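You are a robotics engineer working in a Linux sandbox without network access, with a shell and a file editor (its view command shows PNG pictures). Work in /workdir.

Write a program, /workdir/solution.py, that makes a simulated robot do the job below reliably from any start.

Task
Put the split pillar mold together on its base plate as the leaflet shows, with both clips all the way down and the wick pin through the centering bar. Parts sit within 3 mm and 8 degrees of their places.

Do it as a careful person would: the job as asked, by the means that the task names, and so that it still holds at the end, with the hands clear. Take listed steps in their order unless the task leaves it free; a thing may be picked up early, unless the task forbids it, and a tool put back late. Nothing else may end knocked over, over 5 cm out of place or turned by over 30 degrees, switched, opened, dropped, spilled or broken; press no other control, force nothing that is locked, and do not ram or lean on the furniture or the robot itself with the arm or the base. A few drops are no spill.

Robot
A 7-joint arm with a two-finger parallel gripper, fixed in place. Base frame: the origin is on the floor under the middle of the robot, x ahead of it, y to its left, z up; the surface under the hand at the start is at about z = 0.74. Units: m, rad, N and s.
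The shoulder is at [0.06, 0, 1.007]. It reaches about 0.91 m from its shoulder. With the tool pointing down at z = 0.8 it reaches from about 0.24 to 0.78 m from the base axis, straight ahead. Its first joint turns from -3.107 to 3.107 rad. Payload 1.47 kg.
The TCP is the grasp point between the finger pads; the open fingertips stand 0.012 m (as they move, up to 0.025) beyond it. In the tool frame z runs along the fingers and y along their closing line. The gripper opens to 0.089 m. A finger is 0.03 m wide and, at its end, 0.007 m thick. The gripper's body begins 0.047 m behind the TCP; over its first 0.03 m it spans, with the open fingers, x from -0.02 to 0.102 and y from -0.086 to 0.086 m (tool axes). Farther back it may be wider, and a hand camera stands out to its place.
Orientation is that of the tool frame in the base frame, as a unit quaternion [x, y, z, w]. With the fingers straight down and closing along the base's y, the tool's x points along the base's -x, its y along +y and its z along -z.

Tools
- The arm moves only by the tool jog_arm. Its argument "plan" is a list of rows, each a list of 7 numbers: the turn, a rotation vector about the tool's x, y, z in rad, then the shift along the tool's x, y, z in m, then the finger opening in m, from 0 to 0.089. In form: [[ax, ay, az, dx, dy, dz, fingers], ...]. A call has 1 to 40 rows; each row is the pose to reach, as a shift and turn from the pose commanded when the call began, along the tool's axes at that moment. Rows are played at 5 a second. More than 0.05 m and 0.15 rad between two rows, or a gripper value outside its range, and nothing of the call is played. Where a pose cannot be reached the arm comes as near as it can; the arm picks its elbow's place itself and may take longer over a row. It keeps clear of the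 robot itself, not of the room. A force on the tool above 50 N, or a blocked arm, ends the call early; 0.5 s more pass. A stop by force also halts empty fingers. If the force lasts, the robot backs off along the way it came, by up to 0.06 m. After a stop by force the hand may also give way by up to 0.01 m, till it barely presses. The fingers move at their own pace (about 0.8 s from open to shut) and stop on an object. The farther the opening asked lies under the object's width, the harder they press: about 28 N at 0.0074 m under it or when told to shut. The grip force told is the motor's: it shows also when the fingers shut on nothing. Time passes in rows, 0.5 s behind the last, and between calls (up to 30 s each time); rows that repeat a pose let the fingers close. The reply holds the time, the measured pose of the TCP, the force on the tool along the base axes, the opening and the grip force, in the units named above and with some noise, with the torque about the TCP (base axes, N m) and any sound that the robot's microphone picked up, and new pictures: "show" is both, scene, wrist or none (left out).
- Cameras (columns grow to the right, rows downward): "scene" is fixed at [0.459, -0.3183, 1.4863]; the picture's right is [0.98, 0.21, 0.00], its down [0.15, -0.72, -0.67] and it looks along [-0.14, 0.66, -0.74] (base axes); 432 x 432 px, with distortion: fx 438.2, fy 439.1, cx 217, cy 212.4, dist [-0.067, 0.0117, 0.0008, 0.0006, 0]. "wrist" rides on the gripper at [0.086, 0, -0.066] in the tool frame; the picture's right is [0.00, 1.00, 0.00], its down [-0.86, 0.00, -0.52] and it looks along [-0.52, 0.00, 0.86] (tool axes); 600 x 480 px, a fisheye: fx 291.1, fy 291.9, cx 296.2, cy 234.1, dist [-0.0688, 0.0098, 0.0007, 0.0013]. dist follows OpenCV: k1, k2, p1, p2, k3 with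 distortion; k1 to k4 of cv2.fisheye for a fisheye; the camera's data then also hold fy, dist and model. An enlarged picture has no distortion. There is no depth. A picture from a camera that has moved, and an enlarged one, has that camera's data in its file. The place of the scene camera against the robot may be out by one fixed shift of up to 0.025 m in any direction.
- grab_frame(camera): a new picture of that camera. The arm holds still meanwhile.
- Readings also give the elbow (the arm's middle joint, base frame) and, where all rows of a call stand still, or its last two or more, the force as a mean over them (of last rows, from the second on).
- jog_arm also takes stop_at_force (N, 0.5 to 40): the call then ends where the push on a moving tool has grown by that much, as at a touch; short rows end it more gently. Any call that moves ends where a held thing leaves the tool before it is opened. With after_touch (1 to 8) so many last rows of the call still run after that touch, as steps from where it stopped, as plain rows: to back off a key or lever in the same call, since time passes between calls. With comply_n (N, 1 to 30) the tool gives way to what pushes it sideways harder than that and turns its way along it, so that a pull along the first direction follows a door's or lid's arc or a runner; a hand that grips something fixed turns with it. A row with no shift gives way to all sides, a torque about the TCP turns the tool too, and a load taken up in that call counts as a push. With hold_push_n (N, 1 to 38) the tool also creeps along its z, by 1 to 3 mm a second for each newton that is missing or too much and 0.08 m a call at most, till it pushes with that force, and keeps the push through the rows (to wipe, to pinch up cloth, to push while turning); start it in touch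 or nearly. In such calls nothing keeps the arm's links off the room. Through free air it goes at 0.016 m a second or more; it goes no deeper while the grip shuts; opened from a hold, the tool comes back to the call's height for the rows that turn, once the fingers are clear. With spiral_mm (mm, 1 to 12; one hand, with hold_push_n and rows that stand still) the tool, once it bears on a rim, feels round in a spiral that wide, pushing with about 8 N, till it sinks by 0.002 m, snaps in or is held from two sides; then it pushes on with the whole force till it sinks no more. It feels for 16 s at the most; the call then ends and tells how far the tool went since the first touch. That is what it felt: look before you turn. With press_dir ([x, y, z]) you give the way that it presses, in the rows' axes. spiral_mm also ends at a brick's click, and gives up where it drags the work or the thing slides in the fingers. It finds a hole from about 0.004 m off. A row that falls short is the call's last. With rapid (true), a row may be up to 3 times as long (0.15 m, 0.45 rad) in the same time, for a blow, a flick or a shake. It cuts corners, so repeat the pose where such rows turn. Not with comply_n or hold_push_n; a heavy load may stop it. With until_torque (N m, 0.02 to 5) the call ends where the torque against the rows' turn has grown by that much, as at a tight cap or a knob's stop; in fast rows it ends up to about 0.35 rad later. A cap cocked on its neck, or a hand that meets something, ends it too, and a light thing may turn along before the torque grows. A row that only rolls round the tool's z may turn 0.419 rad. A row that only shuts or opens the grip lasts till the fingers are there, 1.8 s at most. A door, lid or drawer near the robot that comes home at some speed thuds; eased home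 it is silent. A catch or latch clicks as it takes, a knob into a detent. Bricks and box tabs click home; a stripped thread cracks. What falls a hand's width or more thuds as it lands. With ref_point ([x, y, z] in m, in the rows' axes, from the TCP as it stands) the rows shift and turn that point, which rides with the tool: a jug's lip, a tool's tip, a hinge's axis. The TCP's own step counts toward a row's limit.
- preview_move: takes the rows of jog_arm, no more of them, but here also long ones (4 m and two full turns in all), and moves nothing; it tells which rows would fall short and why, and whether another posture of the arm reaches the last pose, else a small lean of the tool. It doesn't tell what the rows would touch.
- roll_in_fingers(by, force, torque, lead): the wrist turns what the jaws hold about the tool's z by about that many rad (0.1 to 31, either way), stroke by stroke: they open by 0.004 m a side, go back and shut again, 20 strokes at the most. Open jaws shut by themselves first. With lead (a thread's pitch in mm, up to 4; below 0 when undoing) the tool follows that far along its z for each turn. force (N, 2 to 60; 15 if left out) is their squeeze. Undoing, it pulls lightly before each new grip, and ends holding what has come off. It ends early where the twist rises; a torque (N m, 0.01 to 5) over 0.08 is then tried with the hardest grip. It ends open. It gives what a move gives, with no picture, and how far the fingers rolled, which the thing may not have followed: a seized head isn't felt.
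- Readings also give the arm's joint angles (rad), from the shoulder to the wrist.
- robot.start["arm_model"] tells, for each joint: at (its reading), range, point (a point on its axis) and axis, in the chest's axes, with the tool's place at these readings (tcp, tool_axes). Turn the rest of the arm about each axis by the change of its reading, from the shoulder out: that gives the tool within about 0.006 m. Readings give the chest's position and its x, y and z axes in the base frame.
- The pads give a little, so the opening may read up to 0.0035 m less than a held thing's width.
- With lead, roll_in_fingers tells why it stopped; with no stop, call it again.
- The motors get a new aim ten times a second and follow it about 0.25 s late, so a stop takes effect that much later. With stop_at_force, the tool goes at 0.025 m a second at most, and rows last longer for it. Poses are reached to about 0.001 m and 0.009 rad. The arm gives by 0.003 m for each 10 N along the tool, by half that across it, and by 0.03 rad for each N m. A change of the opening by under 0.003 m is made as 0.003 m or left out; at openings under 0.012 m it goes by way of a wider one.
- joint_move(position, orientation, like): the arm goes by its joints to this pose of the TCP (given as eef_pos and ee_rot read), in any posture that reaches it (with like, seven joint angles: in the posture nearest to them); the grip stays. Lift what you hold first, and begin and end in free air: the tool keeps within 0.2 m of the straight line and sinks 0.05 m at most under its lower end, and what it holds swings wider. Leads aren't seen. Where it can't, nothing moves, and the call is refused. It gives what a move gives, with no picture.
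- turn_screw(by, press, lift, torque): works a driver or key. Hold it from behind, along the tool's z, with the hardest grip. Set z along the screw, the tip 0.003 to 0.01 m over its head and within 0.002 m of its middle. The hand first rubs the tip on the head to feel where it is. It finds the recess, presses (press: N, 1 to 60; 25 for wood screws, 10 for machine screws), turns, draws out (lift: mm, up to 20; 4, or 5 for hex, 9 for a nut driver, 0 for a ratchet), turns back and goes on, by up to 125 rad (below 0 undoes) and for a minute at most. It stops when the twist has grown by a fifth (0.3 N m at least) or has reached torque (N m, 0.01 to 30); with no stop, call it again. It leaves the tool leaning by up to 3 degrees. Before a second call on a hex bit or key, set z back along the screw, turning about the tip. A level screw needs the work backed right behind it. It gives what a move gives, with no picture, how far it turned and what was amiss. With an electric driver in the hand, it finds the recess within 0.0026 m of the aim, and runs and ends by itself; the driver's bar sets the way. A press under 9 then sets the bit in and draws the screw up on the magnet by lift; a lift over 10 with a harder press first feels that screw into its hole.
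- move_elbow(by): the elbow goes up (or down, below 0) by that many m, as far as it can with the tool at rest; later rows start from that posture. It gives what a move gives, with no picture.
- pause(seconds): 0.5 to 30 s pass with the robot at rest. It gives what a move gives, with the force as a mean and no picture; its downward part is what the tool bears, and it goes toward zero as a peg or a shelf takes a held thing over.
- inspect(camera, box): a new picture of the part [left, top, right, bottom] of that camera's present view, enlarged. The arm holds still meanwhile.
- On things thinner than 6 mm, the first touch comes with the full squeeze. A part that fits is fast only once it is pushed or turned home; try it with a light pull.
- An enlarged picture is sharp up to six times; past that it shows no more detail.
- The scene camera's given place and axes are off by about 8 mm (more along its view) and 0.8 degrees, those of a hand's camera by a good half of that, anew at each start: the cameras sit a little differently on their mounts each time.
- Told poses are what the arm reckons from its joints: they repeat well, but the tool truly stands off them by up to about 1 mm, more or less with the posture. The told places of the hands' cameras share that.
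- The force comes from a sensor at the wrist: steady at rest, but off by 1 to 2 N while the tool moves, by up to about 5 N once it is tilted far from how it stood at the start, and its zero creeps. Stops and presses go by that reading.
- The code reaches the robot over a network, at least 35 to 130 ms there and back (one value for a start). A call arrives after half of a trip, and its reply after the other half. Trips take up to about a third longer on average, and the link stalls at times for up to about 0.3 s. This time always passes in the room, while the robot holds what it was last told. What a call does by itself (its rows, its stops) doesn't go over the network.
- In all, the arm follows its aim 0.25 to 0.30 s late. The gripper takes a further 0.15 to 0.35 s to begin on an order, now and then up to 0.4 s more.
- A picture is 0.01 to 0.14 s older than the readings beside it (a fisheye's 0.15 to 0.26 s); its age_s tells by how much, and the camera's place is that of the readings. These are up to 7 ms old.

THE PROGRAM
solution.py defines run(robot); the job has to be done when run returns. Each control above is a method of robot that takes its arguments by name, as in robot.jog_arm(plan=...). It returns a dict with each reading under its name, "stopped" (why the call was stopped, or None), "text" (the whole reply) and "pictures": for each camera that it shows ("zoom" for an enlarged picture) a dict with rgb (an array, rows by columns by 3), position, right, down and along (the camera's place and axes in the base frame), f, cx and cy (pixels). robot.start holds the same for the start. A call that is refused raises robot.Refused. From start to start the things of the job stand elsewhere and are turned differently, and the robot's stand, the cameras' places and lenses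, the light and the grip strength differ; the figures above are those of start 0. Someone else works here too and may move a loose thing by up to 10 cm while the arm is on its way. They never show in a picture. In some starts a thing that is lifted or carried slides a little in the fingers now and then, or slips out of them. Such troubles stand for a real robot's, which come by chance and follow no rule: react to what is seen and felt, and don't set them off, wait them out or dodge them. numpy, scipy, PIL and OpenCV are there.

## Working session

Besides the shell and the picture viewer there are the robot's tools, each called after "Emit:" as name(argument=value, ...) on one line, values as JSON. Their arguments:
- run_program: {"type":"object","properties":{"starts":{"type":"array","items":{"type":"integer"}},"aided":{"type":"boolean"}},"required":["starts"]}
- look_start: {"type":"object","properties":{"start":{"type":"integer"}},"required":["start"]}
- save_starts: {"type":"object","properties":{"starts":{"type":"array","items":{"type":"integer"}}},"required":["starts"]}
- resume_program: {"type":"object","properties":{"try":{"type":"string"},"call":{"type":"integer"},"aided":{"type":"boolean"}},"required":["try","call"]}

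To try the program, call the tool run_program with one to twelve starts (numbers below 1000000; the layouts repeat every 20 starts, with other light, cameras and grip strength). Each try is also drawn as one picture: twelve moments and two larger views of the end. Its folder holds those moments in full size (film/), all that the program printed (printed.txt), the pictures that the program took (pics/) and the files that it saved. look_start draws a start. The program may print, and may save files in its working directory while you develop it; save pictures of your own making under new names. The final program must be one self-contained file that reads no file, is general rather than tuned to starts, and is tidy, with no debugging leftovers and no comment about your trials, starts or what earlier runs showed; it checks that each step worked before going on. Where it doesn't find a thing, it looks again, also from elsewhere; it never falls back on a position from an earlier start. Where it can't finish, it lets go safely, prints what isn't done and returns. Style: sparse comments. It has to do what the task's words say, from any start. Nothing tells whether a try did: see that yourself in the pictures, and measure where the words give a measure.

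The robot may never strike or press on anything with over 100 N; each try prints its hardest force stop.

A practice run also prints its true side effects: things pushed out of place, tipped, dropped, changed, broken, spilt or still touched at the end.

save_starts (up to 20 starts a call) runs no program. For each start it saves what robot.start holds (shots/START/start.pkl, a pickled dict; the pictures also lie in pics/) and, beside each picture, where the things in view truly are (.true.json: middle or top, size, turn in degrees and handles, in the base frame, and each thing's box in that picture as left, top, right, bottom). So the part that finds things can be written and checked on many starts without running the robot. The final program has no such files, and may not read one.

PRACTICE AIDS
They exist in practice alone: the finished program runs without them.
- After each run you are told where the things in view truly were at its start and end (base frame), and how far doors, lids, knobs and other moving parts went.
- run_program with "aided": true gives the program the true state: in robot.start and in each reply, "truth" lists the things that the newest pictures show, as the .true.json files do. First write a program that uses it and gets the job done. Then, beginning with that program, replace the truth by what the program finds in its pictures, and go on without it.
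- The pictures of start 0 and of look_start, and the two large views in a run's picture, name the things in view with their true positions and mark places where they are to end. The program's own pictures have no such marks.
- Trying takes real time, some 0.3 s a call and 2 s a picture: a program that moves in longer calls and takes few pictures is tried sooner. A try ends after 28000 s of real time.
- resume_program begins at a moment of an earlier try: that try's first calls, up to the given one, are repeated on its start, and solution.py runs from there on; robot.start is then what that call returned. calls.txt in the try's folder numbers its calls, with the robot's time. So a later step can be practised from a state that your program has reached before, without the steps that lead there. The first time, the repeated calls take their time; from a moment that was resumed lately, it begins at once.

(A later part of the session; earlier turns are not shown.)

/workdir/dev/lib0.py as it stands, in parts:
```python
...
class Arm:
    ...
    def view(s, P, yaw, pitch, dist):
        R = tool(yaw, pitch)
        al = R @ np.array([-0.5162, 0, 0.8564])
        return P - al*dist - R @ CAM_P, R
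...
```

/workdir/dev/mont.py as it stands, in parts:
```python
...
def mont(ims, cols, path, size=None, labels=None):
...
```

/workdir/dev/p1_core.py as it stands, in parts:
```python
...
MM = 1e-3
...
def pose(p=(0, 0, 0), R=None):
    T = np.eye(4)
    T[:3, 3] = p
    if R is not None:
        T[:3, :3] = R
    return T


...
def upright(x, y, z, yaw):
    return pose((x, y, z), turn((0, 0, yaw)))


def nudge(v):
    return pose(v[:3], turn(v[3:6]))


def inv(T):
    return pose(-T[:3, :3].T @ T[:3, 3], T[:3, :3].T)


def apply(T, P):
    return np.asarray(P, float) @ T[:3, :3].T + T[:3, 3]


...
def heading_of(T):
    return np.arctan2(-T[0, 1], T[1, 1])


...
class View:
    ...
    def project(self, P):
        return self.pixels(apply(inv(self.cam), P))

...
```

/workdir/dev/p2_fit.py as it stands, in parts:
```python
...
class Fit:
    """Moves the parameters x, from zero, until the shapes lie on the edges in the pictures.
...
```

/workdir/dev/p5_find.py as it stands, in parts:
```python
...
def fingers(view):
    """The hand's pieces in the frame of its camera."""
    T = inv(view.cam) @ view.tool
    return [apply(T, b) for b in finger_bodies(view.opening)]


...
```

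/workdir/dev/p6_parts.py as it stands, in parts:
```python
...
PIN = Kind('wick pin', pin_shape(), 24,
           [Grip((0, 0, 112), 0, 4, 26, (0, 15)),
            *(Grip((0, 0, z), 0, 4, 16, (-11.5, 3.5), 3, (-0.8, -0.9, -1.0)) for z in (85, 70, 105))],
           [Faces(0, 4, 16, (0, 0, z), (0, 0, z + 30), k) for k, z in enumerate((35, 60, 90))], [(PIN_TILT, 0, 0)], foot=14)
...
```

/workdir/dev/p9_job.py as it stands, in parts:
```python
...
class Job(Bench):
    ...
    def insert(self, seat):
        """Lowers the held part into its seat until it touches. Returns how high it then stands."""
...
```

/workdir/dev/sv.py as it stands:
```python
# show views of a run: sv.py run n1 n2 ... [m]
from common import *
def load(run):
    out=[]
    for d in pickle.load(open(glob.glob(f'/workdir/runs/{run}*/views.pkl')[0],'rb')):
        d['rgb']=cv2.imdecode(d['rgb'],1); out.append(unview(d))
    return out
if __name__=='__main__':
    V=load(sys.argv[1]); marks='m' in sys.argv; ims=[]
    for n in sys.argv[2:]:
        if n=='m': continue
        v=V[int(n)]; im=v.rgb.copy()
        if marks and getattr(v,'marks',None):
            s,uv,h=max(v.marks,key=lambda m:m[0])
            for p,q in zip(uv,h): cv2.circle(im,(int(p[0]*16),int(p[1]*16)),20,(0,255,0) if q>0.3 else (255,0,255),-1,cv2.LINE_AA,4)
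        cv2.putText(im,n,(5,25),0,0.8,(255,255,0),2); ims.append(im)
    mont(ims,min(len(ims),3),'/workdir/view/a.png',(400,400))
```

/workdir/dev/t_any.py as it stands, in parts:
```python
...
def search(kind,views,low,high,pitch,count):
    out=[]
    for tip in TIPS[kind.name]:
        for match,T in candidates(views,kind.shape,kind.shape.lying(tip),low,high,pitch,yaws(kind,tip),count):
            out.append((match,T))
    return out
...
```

Emit:
run_program(starts=[70,71,72,73,74,75,76,77,78,79])

```text
start 70: the program ran to its end; ended at 536 s after 377 calls; force stops 0; side effects: none; picture: runs/033_start70/film.png
truly, at the start (base frame, m): mold base plate middle [0.447, 0.438, 0.75], turned 45.0 degrees; mold seal middle [0.273, 0.272, 0.748], turned 138.0 degrees; wick pin middle [0.539, 0.299, 0.82], turned -48.0 degrees; mold half middle [0.362, 0.508, 0.79], turned -30.0 degrees; mold half middle [0.602, 0.215, 0.79], turned 96.0 degrees; mold clip middle [0.46, 0.231, 0.769], turned -30.0 degrees; mold clip middle [0.236, 0.595, 0.769], turned 119.0 degrees; pouring collar middle [0.317, 0.649, 0.754], turned -22.0 degrees; centering bar middle [0.648, 0.3, 0.748], turned -169.0 degrees; wick pin holder middle [0.539, 0.299, 0.751], turned -48.0 degrees
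truly, at the end (base frame, m): mold base plate middle [0.447, 0.438, 0.75], turned 45.0 degrees; wick pin middle [0.447, 0.438, 0.827], turned -53.0 degrees; mold half middle [0.455, 0.429, 0.803], turned -134.0 degrees; mold half middle [0.438, 0.446, 0.803], turned 46.0 degrees; mold clip middle [0.423, 0.414, 0.8], turned -134.0 degrees; mold clip middle [0.471, 0.462, 0.8], turned 46.0 degrees; pouring collar middle [0.446, 0.438, 0.856], turned -19.0 degrees; centering bar middle [0.447, 0.438, 0.871], turned -135.0 degrees; wick pin holder middle [0.539, 0.299, 0.751], turned -48.0 degrees; pillar mold leaflet middle [0.448, 0.744, 0.873], turned -44.0 degrees; sample candle pair middle [0.735, 0.495, 0.834], turned 135.0 degrees
The mold is put together.
unseen seal; again seal; NOT PICKED seal | real 567 s

start 71: the program ran to its end; ended at 455 s after 335 calls; force stops 0; side effects: none; picture: runs/033_start71/film.png
truly, at the start (base frame, m): mold base plate middle [0.341, 0.346, 0.75], turned 99.0 degrees; mold seal middle [0.279, 0.502, 0.748], turned 35.0 degrees; wick pin middle [0.605, 0.317, 0.82], turned -77.0 degrees; mold half middle [0.358, 0.506, 0.79], turned -44.0 degrees; mold half middle [0.66, 0.204, 0.79], turned 152.0 degrees; mold clip middle [0.53, 0.231, 0.769], turned -38.0 degrees; mold clip middle [0.22, 0.449, 0.769], turned 176.0 degrees; pouring collar middle [0.181, 0.649, 0.754], turned -144.0 degrees; centering bar middle [0.566, 0.177, 0.748], turned -152.0 degrees
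truly, at the end (base frame, m): mold base plate middle [0.341, 0.346, 0.75], turned 99.0 degrees; mold seal middle [0.341, 0.347, 0.761], turned 31.0 degrees; wick pin middle [0.341, 0.347, 0.827], turned -84.0 degrees; mold half middle [0.353, 0.349, 0.803], turned -82.0 degrees; mold half middle [0.329, 0.345, 0.803], turned 98.0 degrees; mold clip middle [0.346, 0.314, 0.8], turned -82.0 degrees; mold clip middle [0.337, 0.381, 0.8], turned 98.0 degrees; pouring collar middle [0.341, 0.347, 0.856], turned -147.0 degrees; centering bar middle [0.341, 0.348, 0.871], turned -81.0 degrees; pillar mold leaflet middle [0.474, 0.637, 0.873], turned -41.0 degrees; wick pin holder middle [0.605, 0.317, 0.751], turned -77.0 degrees
The mold is put together.
 | real 495 s

start 72: the program ran to its end; ended at 463 s after 339 calls; force stops 0; side effects: none; picture: runs/033_start72/film.png
truly, at the start (base frame, m): mold base plate middle [0.412, -0.076, 0.75], turned -21.0 degrees; mold seal middle [0.398, 0.127, 0.748], turned -65.0 degrees; wick pin middle [0.6, -0.229, 0.82], turned -86.0 degrees; mold half middle [0.553, 0.158, 0.79], turned -73.0 degrees; mold half middle [0.527, -0.214, 0.79], turned 85.0 degrees; mold clip middle [0.525, -0.117, 0.769], turned -67.0 degrees; mold clip middle [0.475, 0.137, 0.769], turned 80.0 degrees; pouring collar middle [0.579, 0.335, 0.754], turned 173.0 degrees; centering bar middle [0.599, -0.023, 0.748], turned -53.0 degrees; pillar mold leaflet middle [0.824, 0.12, 0.873], turned -90.0 degrees; wick pin holder middle [0.6, -0.229, 0.751], turned -86.0 degrees
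truly, at the end (base frame, m): mold base plate middle [0.412, -0.076, 0.75], turned -21.0 degrees; mold seal middle [0.412, -0.076, 0.761], turned -102.0 degrees; wick pin middle [0.412, -0.076, 0.827], turned -91.0 degrees; mold half middle [0.417, -0.065, 0.803], turned -21.0 degrees; mold half middle [0.408, -0.088, 0.803], turned 159.0 degrees; mold clip middle [0.445, -0.089, 0.8], turned -21.0 degrees; mold clip middle [0.381, -0.065, 0.8], turned 160.0 degrees; pouring collar middle [0.413, -0.077, 0.856], turned 169.0 degrees; centering bar middle [0.413, -0.076, 0.871], turned -21.0 degrees; wick pin holder middle [0.6, -0.229, 0.751], turned -86.0 degrees
The mold is put together.
 | real 493 s

start 73: the program ran to its end; ended at 450 s after 333 calls; force stops 0; side effects: none; picture: runs/033_start73/film.png
truly, at the start (base frame, m): mold base plate middle [0.337, 0.358, 0.75], turned -15.0 degrees; mold seal middle [0.333, 0.532, 0.748], turned -102.0 degrees; wick pin middle [0.513, 0.417, 0.82], turned -45.0 degrees; mold half middle [0.228, 0.575, 0.79], turned -22.0 degrees; mold half middle [0.504, 0.236, 0.79], turned 146.0 degrees; mold clip middle [0.491, 0.321, 0.769], turned -69.0 degrees; mold clip middle [0.246, 0.464, 0.769], turned 151.0 degrees; pouring collar middle [0.274, 0.735, 0.754], turned 167.0 degrees; centering bar middle [0.517, 0.136, 0.748], turned 111.0 degrees
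truly, at the end (base frame, m): mold base plate middle [0.337, 0.358, 0.75], turned -15.0 degrees; mold seal middle [0.337, 0.358, 0.761], turned -97.0 degrees; wick pin middle [0.337, 0.358, 0.827], turned -41.0 degrees; mold half middle [0.34, 0.37, 0.803], turned -15.0 degrees; mold half middle [0.334, 0.346, 0.803], turned 165.0 degrees; mold clip middle [0.37, 0.35, 0.8], turned -14.0 degrees; mold clip middle [0.304, 0.366, 0.8], turned 166.0 degrees; pouring collar middle [0.337, 0.358, 0.856], turned 161.0 degrees; centering bar middle [0.337, 0.357, 0.871], turned 165.0 degrees; wick pin holder middle [0.513, 0.417, 0.751], turned -45.0 degrees; sample candle pair middle [0.735, 0.495, 0.834], turned 135.0 degrees; pillar mold leaflet middle [0.468, 0.775, 0.873], turned -49.0 degrees
The mold is put together.
no route; TRAVEL FAILED | real 483 s

start 74: the program ran to its end; ended at 471 s after 341 calls; force stops 0; side effects: none; picture: runs/033_start74/film.png
truly, at the start (base frame, m): mold base plate middle [0.569, -0.012, 0.75], turned -21.0 degrees; mold seal middle [0.475, -0.131, 0.748], turned 9.0 degrees; wick pin middle [0.648, -0.171, 0.82], turned -55.0 degrees; mold half middle [0.48, 0.188, 0.79], turned -77.0 degrees; mold half middle [0.454, -0.259, 0.79], turned 65.0 degrees; mold clip middle [0.521, -0.192, 0.769], turned -107.0 degrees; mold clip middle [0.367, 0.167, 0.769], turned 102.0 degrees; pouring collar middle [0.54, 0.38, 0.754], turned -36.0 degrees; centering bar middle [0.372, 0.051, 0.748], turned -93.0 degrees; wick pin holder middle [0.648, -0.171, 0.751], turned -55.0 degrees
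truly, at the end (base frame, m): mold base plate middle [0.569, -0.012, 0.75], turned -21.0 degrees; mold seal middle [0.569, -0.012, 0.761], turned 4.0 degrees; wick pin middle [0.569, -0.012, 0.827], turned -47.0 degrees; mold half middle [0.574, -0.001, 0.803], turned -21.0 degrees; mold half middle [0.565, -0.024, 0.803], turned 159.0 degrees; mold clip middle [0.601, -0.025, 0.8], turned -21.0 degrees; mold clip middle [0.538, 0.0, 0.8], turned 159.0 degrees; pouring collar middle [0.569, -0.012, 0.856], turned -37.0 degrees; centering bar middle [0.569, -0.012, 0.871], turned -21.0 degrees; wick pin holder middle [0.648, -0.171, 0.751], turned -55.0 degrees; pillar mold leaflet middle [0.826, 0.181, 0.873], turned -94.0 degrees; sample candle pair middle [0.82, -0.17, 0.834], turned 90.0 degrees
The mold is put together.
 | real 499 s

start 75: the program ran to its end; ended at 452 s after 337 calls; force stops 0; side effects: none; picture: runs/033_start75/film.png
truly, at the start (base frame, m): mold base plate middle [0.479, 0.384, 0.75], turned 43.0 degrees; mold seal middle [0.347, 0.345, 0.748], turned -172.0 degrees; wick pin middle [0.623, 0.268, 0.82], turned -82.0 degrees; mold half middle [0.496, 0.526, 0.79], turned -21.0 degrees; mold half middle [0.777, 0.283, 0.79], turned 125.0 degrees; mold clip middle [0.535, 0.304, 0.769], turned -83.0 degrees; mold clip middle [0.371, 0.625, 0.769], turned 131.0 degrees; pouring collar middle [0.192, 0.658, 0.754], turned 91.0 degrees; centering bar middle [0.622, 0.131, 0.748], turned 18.0 degrees; wick pin holder middle [0.623, 0.268, 0.751], turned -82.0 degrees
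truly, at the end (base frame, m): mold base plate middle [0.479, 0.384, 0.75], turned 43.0 degrees; mold seal middle [0.479, 0.384, 0.761], turned -151.0 degrees; wick pin middle [0.479, 0.384, 0.827], turned -81.0 degrees; mold half middle [0.471, 0.393, 0.803], turned 43.0 degrees; mold half middle [0.488, 0.375, 0.803], turned -137.0 degrees; mold clip middle [0.455, 0.361, 0.8], turned -137.0 degrees; mold clip middle [0.504, 0.407, 0.8], turned 44.0 degrees; pouring collar middle [0.48, 0.384, 0.856], turned 73.0 degrees; centering bar middle [0.479, 0.384, 0.871], turned 43.0 degrees; wick pin holder middle [0.623, 0.268, 0.751], turned -82.0 degrees; pillar mold leaflet middle [0.553, 0.739, 0.873], turned -39.0 degrees
The mold is put together.
 | real 483 s

start 76: the program ran to its end; ended at 602 s after 436 calls; force stops 0; side effects: none; picture: runs/033_start76/film.png
truly, at the start (base frame, m): mold base plate middle [0.568, -0.04, 0.75], turned 74.0 degrees; mold seal middle [0.348, -0.126, 0.748], turned -151.0 degrees; wick pin middle [0.632, -0.191, 0.82], turned -113.0 degrees; mold half middle [0.508, 0.101, 0.79], turned -60.0 degrees; mold half middle [0.482, -0.274, 0.79], turned 50.0 degrees; mold clip middle [0.503, -0.196, 0.769], turned -132.0 degrees; mold clip middle [0.394, 0.237, 0.769], turned 90.0 degrees; pouring collar middle [0.364, 0.068, 0.754], turned -169.0 degrees; centering bar middle [0.446, -0.441, 0.748], turned 126.0 degrees; wick pin holder middle [0.632, -0.191, 0.751], turned -113.0 degrees
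truly, at the end (base frame, m): mold base plate middle [0.568, -0.04, 0.75], turned 74.0 degrees; mold seal middle [0.569, -0.04, 0.761], turned -167.0 degrees; wick pin middle [0.569, -0.04, 0.827], turned -114.0 degrees; mold half middle [0.58, -0.044, 0.803], turned -108.0 degrees; mold half middle [0.557, -0.036, 0.803], turned 72.0 degrees; mold clip middle [0.558, -0.073, 0.8], turned -107.0 degrees; mold clip middle [0.579, -0.008, 0.8], turned 72.0 degrees; pouring collar middle [0.568, -0.041, 0.856], turned -169.0 degrees; centering bar middle [0.568, -0.041, 0.871], turned 74.0 degrees; wick pin holder middle [0.632, -0.191, 0.751], turned -113.0 degrees; pillar mold leaflet middle [0.796, 0.113, 0.873], turned -91.0 degrees; sample candle pair middle [0.82, -0.22, 0.834], turned 90.0 degrees
The half slipped out of the fingers; looking for it.
The mold is put together.
SLIP half; again half; aside; no route | real 601 s

start 77: the program ran to its end; ended at 578 s after 414 calls; force stops 0; side effects: none; picture: runs/033_start77/film.png
truly, at the start (base frame, m): mold base plate middle [0.378, 0.412, 0.75], turned 177.0 degrees; mold seal middle [0.538, 0.384, 0.748], turned 92.0 degrees; wick pin middle [0.609, 0.436, 0.82], turned -82.0 degrees; mold half middle [0.211, 0.491, 0.79], turned -26.0 degrees; mold half middle [0.469, 0.141, 0.79], turned 145.0 degrees; mold clip middle [0.408, 0.278, 0.769], turned -72.0 degrees; mold clip middle [0.061, 0.449, 0.769], turned -177.0 degrees; pouring collar middle [0.262, 0.604, 0.754], turned 150.0 degrees; centering bar middle [0.578, 0.14, 0.748], turned 70.0 degrees
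truly, at the end (base frame, m): mold base plate middle [0.378, 0.412, 0.75], turned 177.0 degrees; mold seal middle [0.378, 0.413, 0.761], turned 98.0 degrees; wick pin middle [0.378, 0.412, 0.827], turned -80.0 degrees; mold half middle [0.379, 0.425, 0.803], turned -3.0 degrees; mold half middle [0.378, 0.4, 0.803], turned 177.0 degrees; mold clip middle [0.413, 0.411, 0.8], turned -3.0 degrees; mold clip middle [0.345, 0.414, 0.8], turned 177.0 degrees; pouring collar middle [0.379, 0.412, 0.856], turned 152.0 degrees; centering bar middle [0.38, 0.412, 0.871], turned -3.0 degrees; wick pin holder middle [0.609, 0.436, 0.751], turned -82.0 degrees; sample candle pair middle [0.735, 0.495, 0.834], turned 135.0 degrees; pillar mold leaflet middle [0.455, 0.773, 0.873], turned -45.0 degrees
The half slipped out of the fingers; looking for it.
The mold is put together.
wick pin short 1.9; SLIP half; again half | real 628 s

start 78: the program ran to its end; ended at 198 s after 169 calls; force stops 0; side effects: none; picture: runs/033_start78/film.png
truly, at the start (base frame, m): mold base plate middle [0.238, 0.386, 0.75], turned 119.0 degrees; mold seal middle [0.126, 0.641, 0.748], turned -111.0 degrees; wick pin middle [0.418, 0.47, 0.82], turned -73.0 degrees; mold half middle [0.232, 0.636, 0.79], turned -49.0 degrees; mold half middle [0.385, 0.207, 0.79], turned 93.0 degrees; mold clip middle [0.439, 0.397, 0.769], turned -38.0 degrees; mold clip middle [0.031, 0.534, 0.769], turned 126.0 degrees; pouring collar middle [0.083, 0.47, 0.754], turned -78.0 degrees; centering bar middle [0.567, 0.421, 0.748], turned 161.0 degrees
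truly, at the end (base frame, m): mold base plate middle [0.238, 0.386, 0.75], turned 119.0 degrees; mold seal middle [0.238, 0.386, 0.761], turned -106.0 degrees; wick pin middle [0.254, 0.532, 0.806], turned -76.0 degrees; mold half middle [0.232, 0.636, 0.79], turned -49.0 degrees; mold half middle [0.385, 0.207, 0.79], turned 93.0 degrees; mold clip middle [0.439, 0.397, 0.769], turned -38.0 degrees; mold clip middle [0.031, 0.534, 0.769], turned 126.0 degrees; pouring collar middle [0.083, 0.47, 0.754], turned -78.0 degrees; centering bar middle [0.567, 0.421, 0.748], turned 161.0 degrees; wick pin holder middle [0.416, 0.472, 0.751], turned -73.0 degrees; pillar mold leaflet middle [0.301, 0.797, 0.873], turned -55.0 degrees; sample candle pair middle [0.629, 0.601, 0.834], turned 135.0 degrees
Stopped: the wick pin does not go into its place
Not in place: wick pin, half, half, clip, clip, collar, centering bar
 | real 241 s

start 79: the program ran to its end; ended at 696 s after 476 calls; force stops 0; side effects: none; picture: runs/033_start79/film.png
truly, at the start (base frame, m): mold base plate middle [0.459, 0.049, 0.75], turned -80.0 degrees; mold seal middle [0.591, -0.029, 0.748], turned -70.0 degrees; wick pin middle [0.603, -0.144, 0.82], turned -82.0 degrees; mold half middle [0.556, 0.079, 0.79], turned -80.0 degrees; mold half middle [0.471, -0.182, 0.79], turned 110.0 degrees; mold clip middle [0.527, -0.057, 0.769], turned -71.0 degrees; mold clip middle [0.518, 0.261, 0.769], turned 72.0 degrees; pouring collar middle [0.437, 0.211, 0.754], turned -20.0 degrees; centering bar middle [0.364, -0.036, 0.748], turned -106.0 degrees
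truly, at the end (base frame, m): mold base plate middle [0.459, 0.049, 0.75], turned -80.0 degrees; mold seal middle [0.46, 0.049, 0.761], turned -77.0 degrees; wick pin middle [0.459, 0.049, 0.827], turned -92.0 degrees; mold half middle [0.471, 0.051, 0.803], turned -79.0 degrees; mold half middle [0.447, 0.047, 0.803], turned 101.0 degrees; mold clip middle [0.465, 0.016, 0.8], turned -80.0 degrees; mold clip middle [0.454, 0.083, 0.8], turned 100.0 degrees; pouring collar middle [0.46, 0.049, 0.856], turned -14.0 degrees; centering bar middle [0.46, 0.049, 0.871], turned -79.0 degrees; wick pin holder middle [0.603, -0.144, 0.751], turned -82.0 degrees; pillar mold leaflet middle [0.795, 0.155, 0.873], turned -92.0 degrees
The half slipped out of the fingers; looking for it.
The mold is put together.
SLIP half; again half; aside; NOT HELD half; unseen collar; again collar; NOT PICKED collar; unseen centering bar; again centering bar; NOT PICKED centering bar | real 658 s
```

```bash
cd /workdir/runs; sed -n '/choose ---- wick/,$p' 033_start78/trace.txt | cut -c1-190; grep -n "calibrate\|seal" 033_start78/trace.txt | cut -c1-160
```

```text
  114 choose ---- wick pin seat cost 0.0 lean 0.0 -> 0.0 
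  121 play True z 0.9510 F [-0.1, 0.1, -0.3] o 0.0255   
  123 see wick pin True [417.5 469.6 754. ] -2.8 #28 0.64/165 0.64/165 
  123 play True z 0.9229 F [-0.4, 0.3, 0.0] o 0.0255   
  126 see wick pin True [417.8 470.  754. ] -4.6 #29 0.64/164 0.64/165 
  127 play True z 0.8756 F [-0.2, 0.1, 0.3] o 0.0255   
  132 see_held True o 0.0041 at [  0.6  -0.2 121.7] axis [-0.2 -0.2] bias -0.0 #30 0.64/132 
  114 pick o 0.0041 
  134 route z 0.884..0.919 n 20 
  138 see_held True o 0.0041 at [  0.9  -4.5 134.5] axis [-0.3  1.9] bias -0.0 #31 0.22/136 0.62/142 
  138 see base plate True [237.5 385.5 740. ] 119.6 #32 0.80/141 0.80/141 
  141 see_held True o 0.0041 at [  0.7  -2.2 134.5] axis [-0.3  0.9] bias 1.1 #33 0.65/139 
  141 see base plate True [237.3 385.6 740. ] 119.4 #34 0.80/140 0.80/140 
  142 play False z 0.9130 F [-0.3, 0.5, 0.5] o 0.0041 stopped in row 4: the force on the tool changed by as much as was aske  
  146 see_held True o 0.0041 at [  0.8  -1.2 134.5] axis [-0.3  0.5] bias 0.1 #35 0.65/140 
  146 see base plate True [237.7 385.4 740. ] 119.4 #36 0.80/140 0.80/140 
  147 play False z 0.9129 F [0.0, 0.5, 0.3] o 0.0041 stopped in row 4: the force on the tool changed by as much as was aske  
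  151 see_held True o 0.0041 at [  0.4  -0.8 134.5] axis [-0.2  0.3] bias 1.4 #37 0.65/138 
  151 see base plate True [237.7 385.6 740. ] 119.4 #38 0.81/141 0.81/141 
  152 play False z 0.9129 F [-0.3, 0.0, 0.8] o 0.0041 stopped in row 4: the force on the tool changed by as much as was aske  
  156 see_held True o 0.0041 at [  0.3  -0.1 134.5] axis [-0.2 -0.1] bias 1.1 #39 0.66/139 
  156 see base plate True [237.6 385.4 740. ] 119.4 #40 0.81/141 0.81/141 
  157 play False z 0.9123 F [-0.1, 0.3, -0.4] o 0.0041 stopped in row 5: the force on the tool changed by as much as was aske  
  160 see_held True o 0.0041 at [  0.1   0.1 135. ] axis [-0.1 -0.2] bias 1.2 #41 0.65/138 
  160 see base plate True [237.5 385.2 740. ] 119.4 #42 0.81/141 0.81/141 
  162 play False z 0.9126 F [-0.3, -0.2, 0.9] o 0.0041 stopped in row 4: the force on the tool changed by as much as was aske  
  165 see_held True o 0.0041 at [ -0.1  -0.  135.1] axis [-0.1 -0.2] bias 1.0 #43 0.66/139 
  165 see base plate True [237.5 385.5 740. ] 119.4 #44 0.81/141 0.81/141 
  166 play False z 0.9125 F [0.2, -0.2, -0.2] o 0.0041 stopped in row 5: the force on the tool changed by as much as was aske  
  170 see_held True o 0.0041 at [ -0.3   0.4 135.4] axis [ 0.  -0.3] bias 1.1 #45 0.66/139 
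  170 see base plate True [237.4 385.7 740. ] 119.4 #46 0.81/141 0.81/141 
  171 play False z 0.9126 F [-0.3, -0.2, 0.8] o 0.0041 stopped in row 4: the force on the tool changed by as much as was aske  
  175 see_held True o 0.0041 at [ -0.4   0.2 135.5] axis [ 0.  -0.3] bias 0.8 #47 0.66/139 
  175 see base plate True [237.4 385.3 740. ] 119.5 #48 0.81/140 0.81/140 
  176 play False z 0.9049 F [-0.5, -0.1, 1.8] o 0.0041 stopped in row 9: the force on the tool changed by as much as was aske  
  181 see_held True o 0.0041 at [ -0.6  -0.5 136. ] axis [0.1 0. ] bias 1.1 #49 0.66/138 
  181 see base plate True [237.4 385.4 740. ] 119.5 #50 0.81/140 0.81/140 
  182 play False z 0.9124 F [0.1, 0.2, 0.2] o 0.0041 stopped in row 5: the force on the tool changed by as much as was aske  
  186 see_held True o 0.0041 at [ -0.7  -0.4 136. ] axis [ 0.1 -0. ] bias 0.7 #51 0.66/139 
  186 see base plate True [237.5 385.5 740. ] 119.5 #52 0.81/140 0.81/140 
  187 play False z 0.9049 F [-0.1, 0.2, 0.4] o 0.0041 stopped in row 9: the force on the tool changed by as much as was aske  
  191 route z 0.898..0.927 n 20 
2:   24 calibrate [ 8.6 -3.6 -0.5  3.1 -1.2 -0.7 -3.  14.3 -2. ] #18 0.70/1162 
3:   43 detect seal [126.5 640.8 740. ] 4.9 
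11:   43 choose ---- seal seat cost 0.1 lean 0.0 -> 0.0 
13:   65 see seal True [126.2 640.  740. ] -6.5 #19 0.57/98 0.76/98 
15:   67 see seal True [126.6 639.9 740. ] -4.1 #20 0.76/100 0.77/100 
25:   74 insert seal short 3.3 
28:   88 press press seal -0.6 
30:  113 inspect_seat seal True [-0.8  0.7  2.4  0.  -0.5  0.1] #27 0.88/98 0.88/98 
```

```bash
cd /workdir/dev; python3 sv.py 033_start78 30 31 33 39 47 49 m
```

```text
(no output)
```

View /workdir/view/a.png

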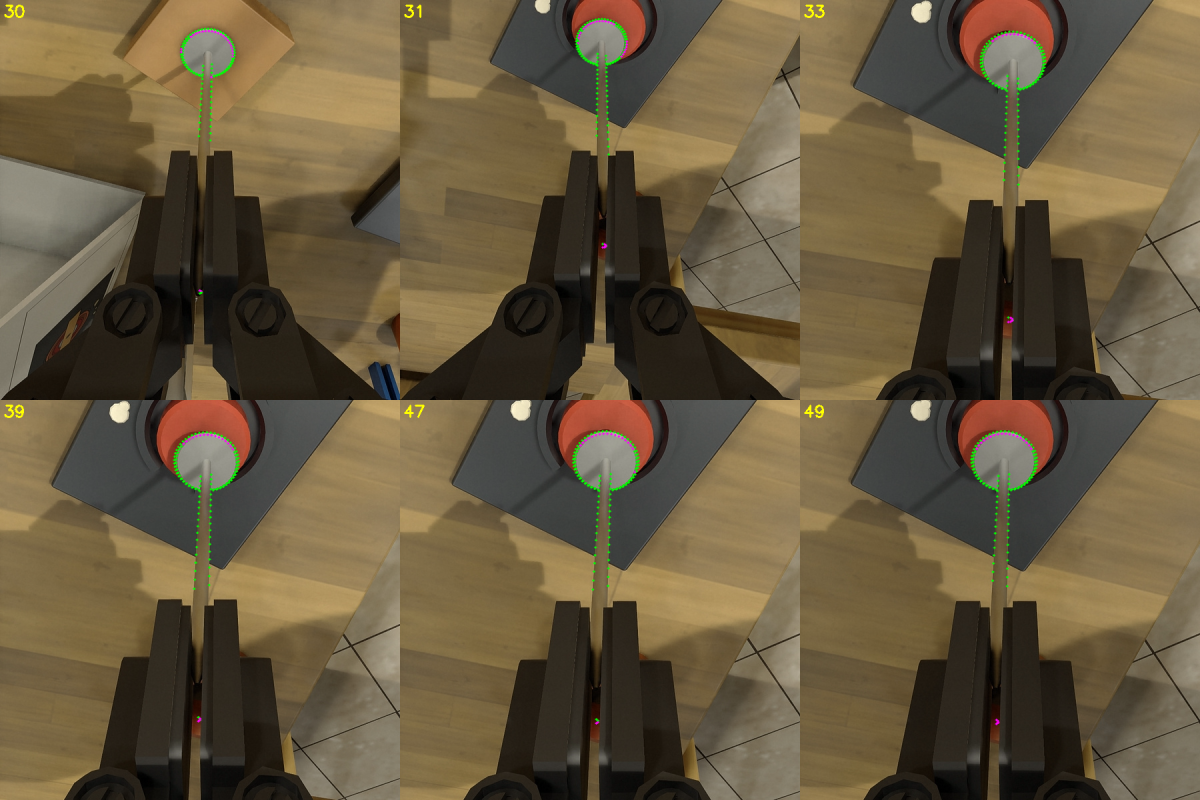

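```bash
cd /workdir/dev; cat > /tmp/a.py <<'EOF'
import sys; sys.path.insert(0,'/workdir/dev')
from sv import *
V=load('033_start78')
def trial(view,in_hand,z,pitch,play,shape):
    mount=inv(view.tool)@view.cam
    pad=inv(view.tool)@upright(*apply(view.tool,(0,0,0.015)),heading_of(view.tool))
    at=lambda x: pad@nudge(x[:6]+(0,0,z,0,pitch,0))@inv(pad)@in_hand
    bl=fingers(view)
    f=Fit(lambda x:[(view,shape,inv(mount)@at(x),bl)],play,4*MM); f.pose=at(f.x); return f
in_hand=pose((0.0006,-0.0002,0.1217),np.diag([-1.,1,-1]))
for n in (30,31,33,39):
    out=[]
    for z in (0,-6,-10,-13,-16,-19,-22,-25,-28):
        best=max((trial(V[n],in_hand,z*MM,p,[0.0003,0.0003,0.002,0.01,0.03,0.02],PIN.shape) for p in (0,-0.03,0.03)),key=lambda f:f.score)
        out.append('%d: %.2f x%.1f z%.1f'%(z,best.score,best.pose[0,3]*1e3,best.pose[2,3]*1e3))
    print(n,' | '.join(out))
v=V[33]; c=v.project(apply(v.tool,(0,0,0.125))).astype(int); a=v.rgb[max(0,c[1]-70):c[1]+70,c[0]-70:c[0]+70]
v=V[30]; c=v.project(apply(v.tool,(0,0,0.112))).astype(int); b=v.rgb[max(0,c[1]-60):c[1]+60,c[0]-60:c[0]+60]
mont([a,b],2,'/workdir/view/a.png',(560,560))
EOF
python3 /tmp/a.py
```

```text
30 0: 0.65 x0.7 z121.4 | -6: 0.62 x-0.6 z123.9 | -10: 0.58 x-1.6 z125.8 | -13: 0.46 x-5.4 z131.6 | -16: 0.45 x-7.3 z134.9 | -19: 0.35 x-6.4 z139.0 | -22: 0.35 x-7.6 z141.6 | -25: 0.34 x-8.8 z144.0 | -28: 0.34 x-10.6 z147.8
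31 0: 0.48 x6.4 z122.7 | -6: 0.62 x3.7 z129.7 | -10: 0.63 x3.1 z131.0 | -13: 0.63 x1.9 z133.5 | -16: 0.66 x-1.3 z138.3 | -19: 0.65 x-1.6 z138.9 | -22: 0.63 x-2.7 z141.3 | -25: 0.61 x-3.7 z143.3 | -28: 0.56 x-4.5 z145.1
33 0: 0.57 x6.3 z124.2 | -6: 0.65 x3.5 z129.9 | -10: 0.67 x2.9 z131.2 | -13: 0.66 x2.2 z132.5 | -16: 0.66 x-1.4 z138.3 | -19: 0.67 x-2.0 z139.5 | -22: 0.66 x-2.7 z141.0 | -25: 0.64 x-3.8 z143.4 | -28: 0.59 x-4.8 z145.3
39 0: 0.58 x5.4 z125.2 | -6: 0.65 x3.1 z129.9 | -10: 0.66 x2.4 z131.4 | -13: 0.65 x-0.8 z136.4 | -16: 0.66 x-2.1 z138.9 | -19: 0.67 x-2.4 z139.6 | -22: 0.65 x-2.8 z140.4 | -25: 0.63 x-4.0 z142.9 | -28: 0.58 x-5.1 z145.2
```

View /workdir/view/a.png

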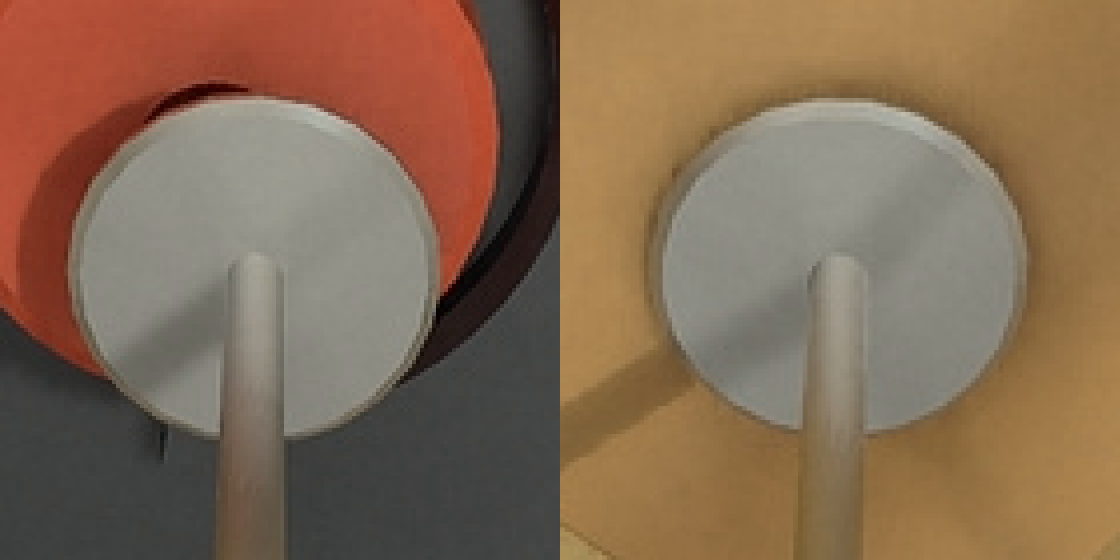

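```bash
cd /workdir/runs; cat > ../dev/t_slides.py <<'EOF'
import glob,re,numpy as np
np.set_printoptions(precision=1,suppress=True)
n=0
for f in sorted(glob.glob('/workdir/runs/*/trace.txt')):
    kind=None
    for l in open(f):
        m=re.search(r'choose ---- (.*?) (seat|aside)',l)
        if m: kind=m[1]; first=None; n+=1; said=0
        m=re.search(r'see_held (.*?) o (\S+) at \[(.*?)\] axis \[(.*?)\] bias \S+ (.*)',l)
        if m and kind:
            v=np.array((m[3]+' '+m[4]).split(),float)
            if first is None: first=v; continue
            d=v-first
            if (np.abs(d).max()>2 or m[1]!='True') and not said: print(f.split('/')[3],kind,m[1],d,m[5][:70]); said=1
print(n)
EOF
python3 ../dev/t_slides.py; grep -h "SLIP" 02[56]*/trace.txt 03[23]*/trace.txt | cut -c1-90
```

```text
025_start20 half True [-3.2 -0.1  1.2  1.9  0.1] #40 0.57/186 
025_start20 half True [-2.3  0.9  1.6  1.5 -0.5] #51 0.41/195 0.33/196 0.20/223 0.30/200 0.31/187 0.17/193 0.26/182 
025_start20 collar True [ 0.1  0.   2.8 -0.3 -0.1] #78 0.60/115 
026_start24 half True [ 3.  -2.  -1.1 -1.8  1.1] #83 0.41/188 0.29/203 0.29/207 0.41/194 0.30/173 0.18/184 0.12/178 
026_start26 collar True [-0.7  0.   0.8  3.6  0. ] #78 0.39/116 0.39/116 0.15/139 0.35/112 0.49/115 0.23/123 0.22/123 
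027_start14 half True [-2.3 -0.4  1.3  1.5  0.1] #59 0.63/185 
027_start14 clip True [-0.3  0.1  2.2  0.5  0. ] #119 0.75/101 
027_start2 half True [-4.1  0.   1.7  2.4 -0.1] #50 0.66/193 
031_start18 wick pin True [-4.1 -0.2  6.6  5.   0.3] #53 0.32/120 0.22/121 0.20/122 0.30/120 0.49/119 0.20/126 0.32/118 
031_start18 centering bar True [-0.1  0.   2.4  0.2 -0.1] #264 0.74/90 
032_start60 clip True [-1.5  0.1  0.1  2.3 -0.1] #85 0.64/98 
032_start60 centering bar True [0.1 0.  4.5 0.  0. ] #103 0.78/93 
032_start63 wick pin True [ 2.3  0.1 16.4 -0.3  0. ] #29 0.27/131 0.69/138 
032_start63 half True [-2.3 -0.5  0.5  1.4  0.2] #42 0.49/188 0.49/188 0.19/222 0.31/199 0.31/184 0.18/189 0.16/188 
032_start68 wick pin True [ 0.6  0.1 13.5 -0.2  0. ] #31 0.31/138 0.70/143 
032_start68 centering bar True [0.  0.1 2.2 0.  0. ] #89 0.77/91 
033_start77 centering bar True [ 0.2 -0.1  2.2 -0.2  0. ] #115 0.81/91 
033_start78 wick pin True [ 0.3 -4.3 12.8 -0.1  2.1] #31 0.22/136 0.62/142 
387
   76 SLIP seal [299.1 587.6 791.3] 0.0 tilt 180 stopped in row 5: the held thing left the
  254 SLIP half [540.5 180.6 873.5] 118.1 tilt 179 stopped in row 16: the held thing left 
  195 SLIP half [720.2 317.7 870. ] 57.8 tilt 162 stopped in row 5: the held thing left th
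  265 SLIP clip [445.2 309.8 860.1] 180.0 tilt 180 stopped in row 10: the held thing left 
  200 SLIP half [491.  -17.3 893.3] -42.5 tilt 178 stopped in row 18: the held thing left 
  203 SLIP half [211.7 491.2 870.5] -113.3 tilt 174 stopped in row 5: the held thing left 
  209 SLIP half [404.6 -38.9 886.2] 13.0 tilt 161 stopped in row 9: the held thing left th
```

```bash
cd /workdir/runs/033_start78; tail -12 calls.txt | cut -c1-220; ls film
```

```text
158 182.3 s jog_arm
159 183.8 s jog_arm
160 184.8 s jog_arm
161 186.0 s jog_arm
162 186.1 s inspect
163 186.2 s inspect
164 187.2 s jog_arm
165 189.6 s jog_arm
166 191.0 s jog_arm
167 194.6 s jog_arm
168 195.6 s jog_arm
169 197.8 s jog_arm
00_0s.png
01_12s.png
02_30s.png
03_42s.png
04_70s.png
05_85s.png
06_102s.png
07_114s.png
08_138s.png
09_154s.png
10_182s.png
11_198s.png
```

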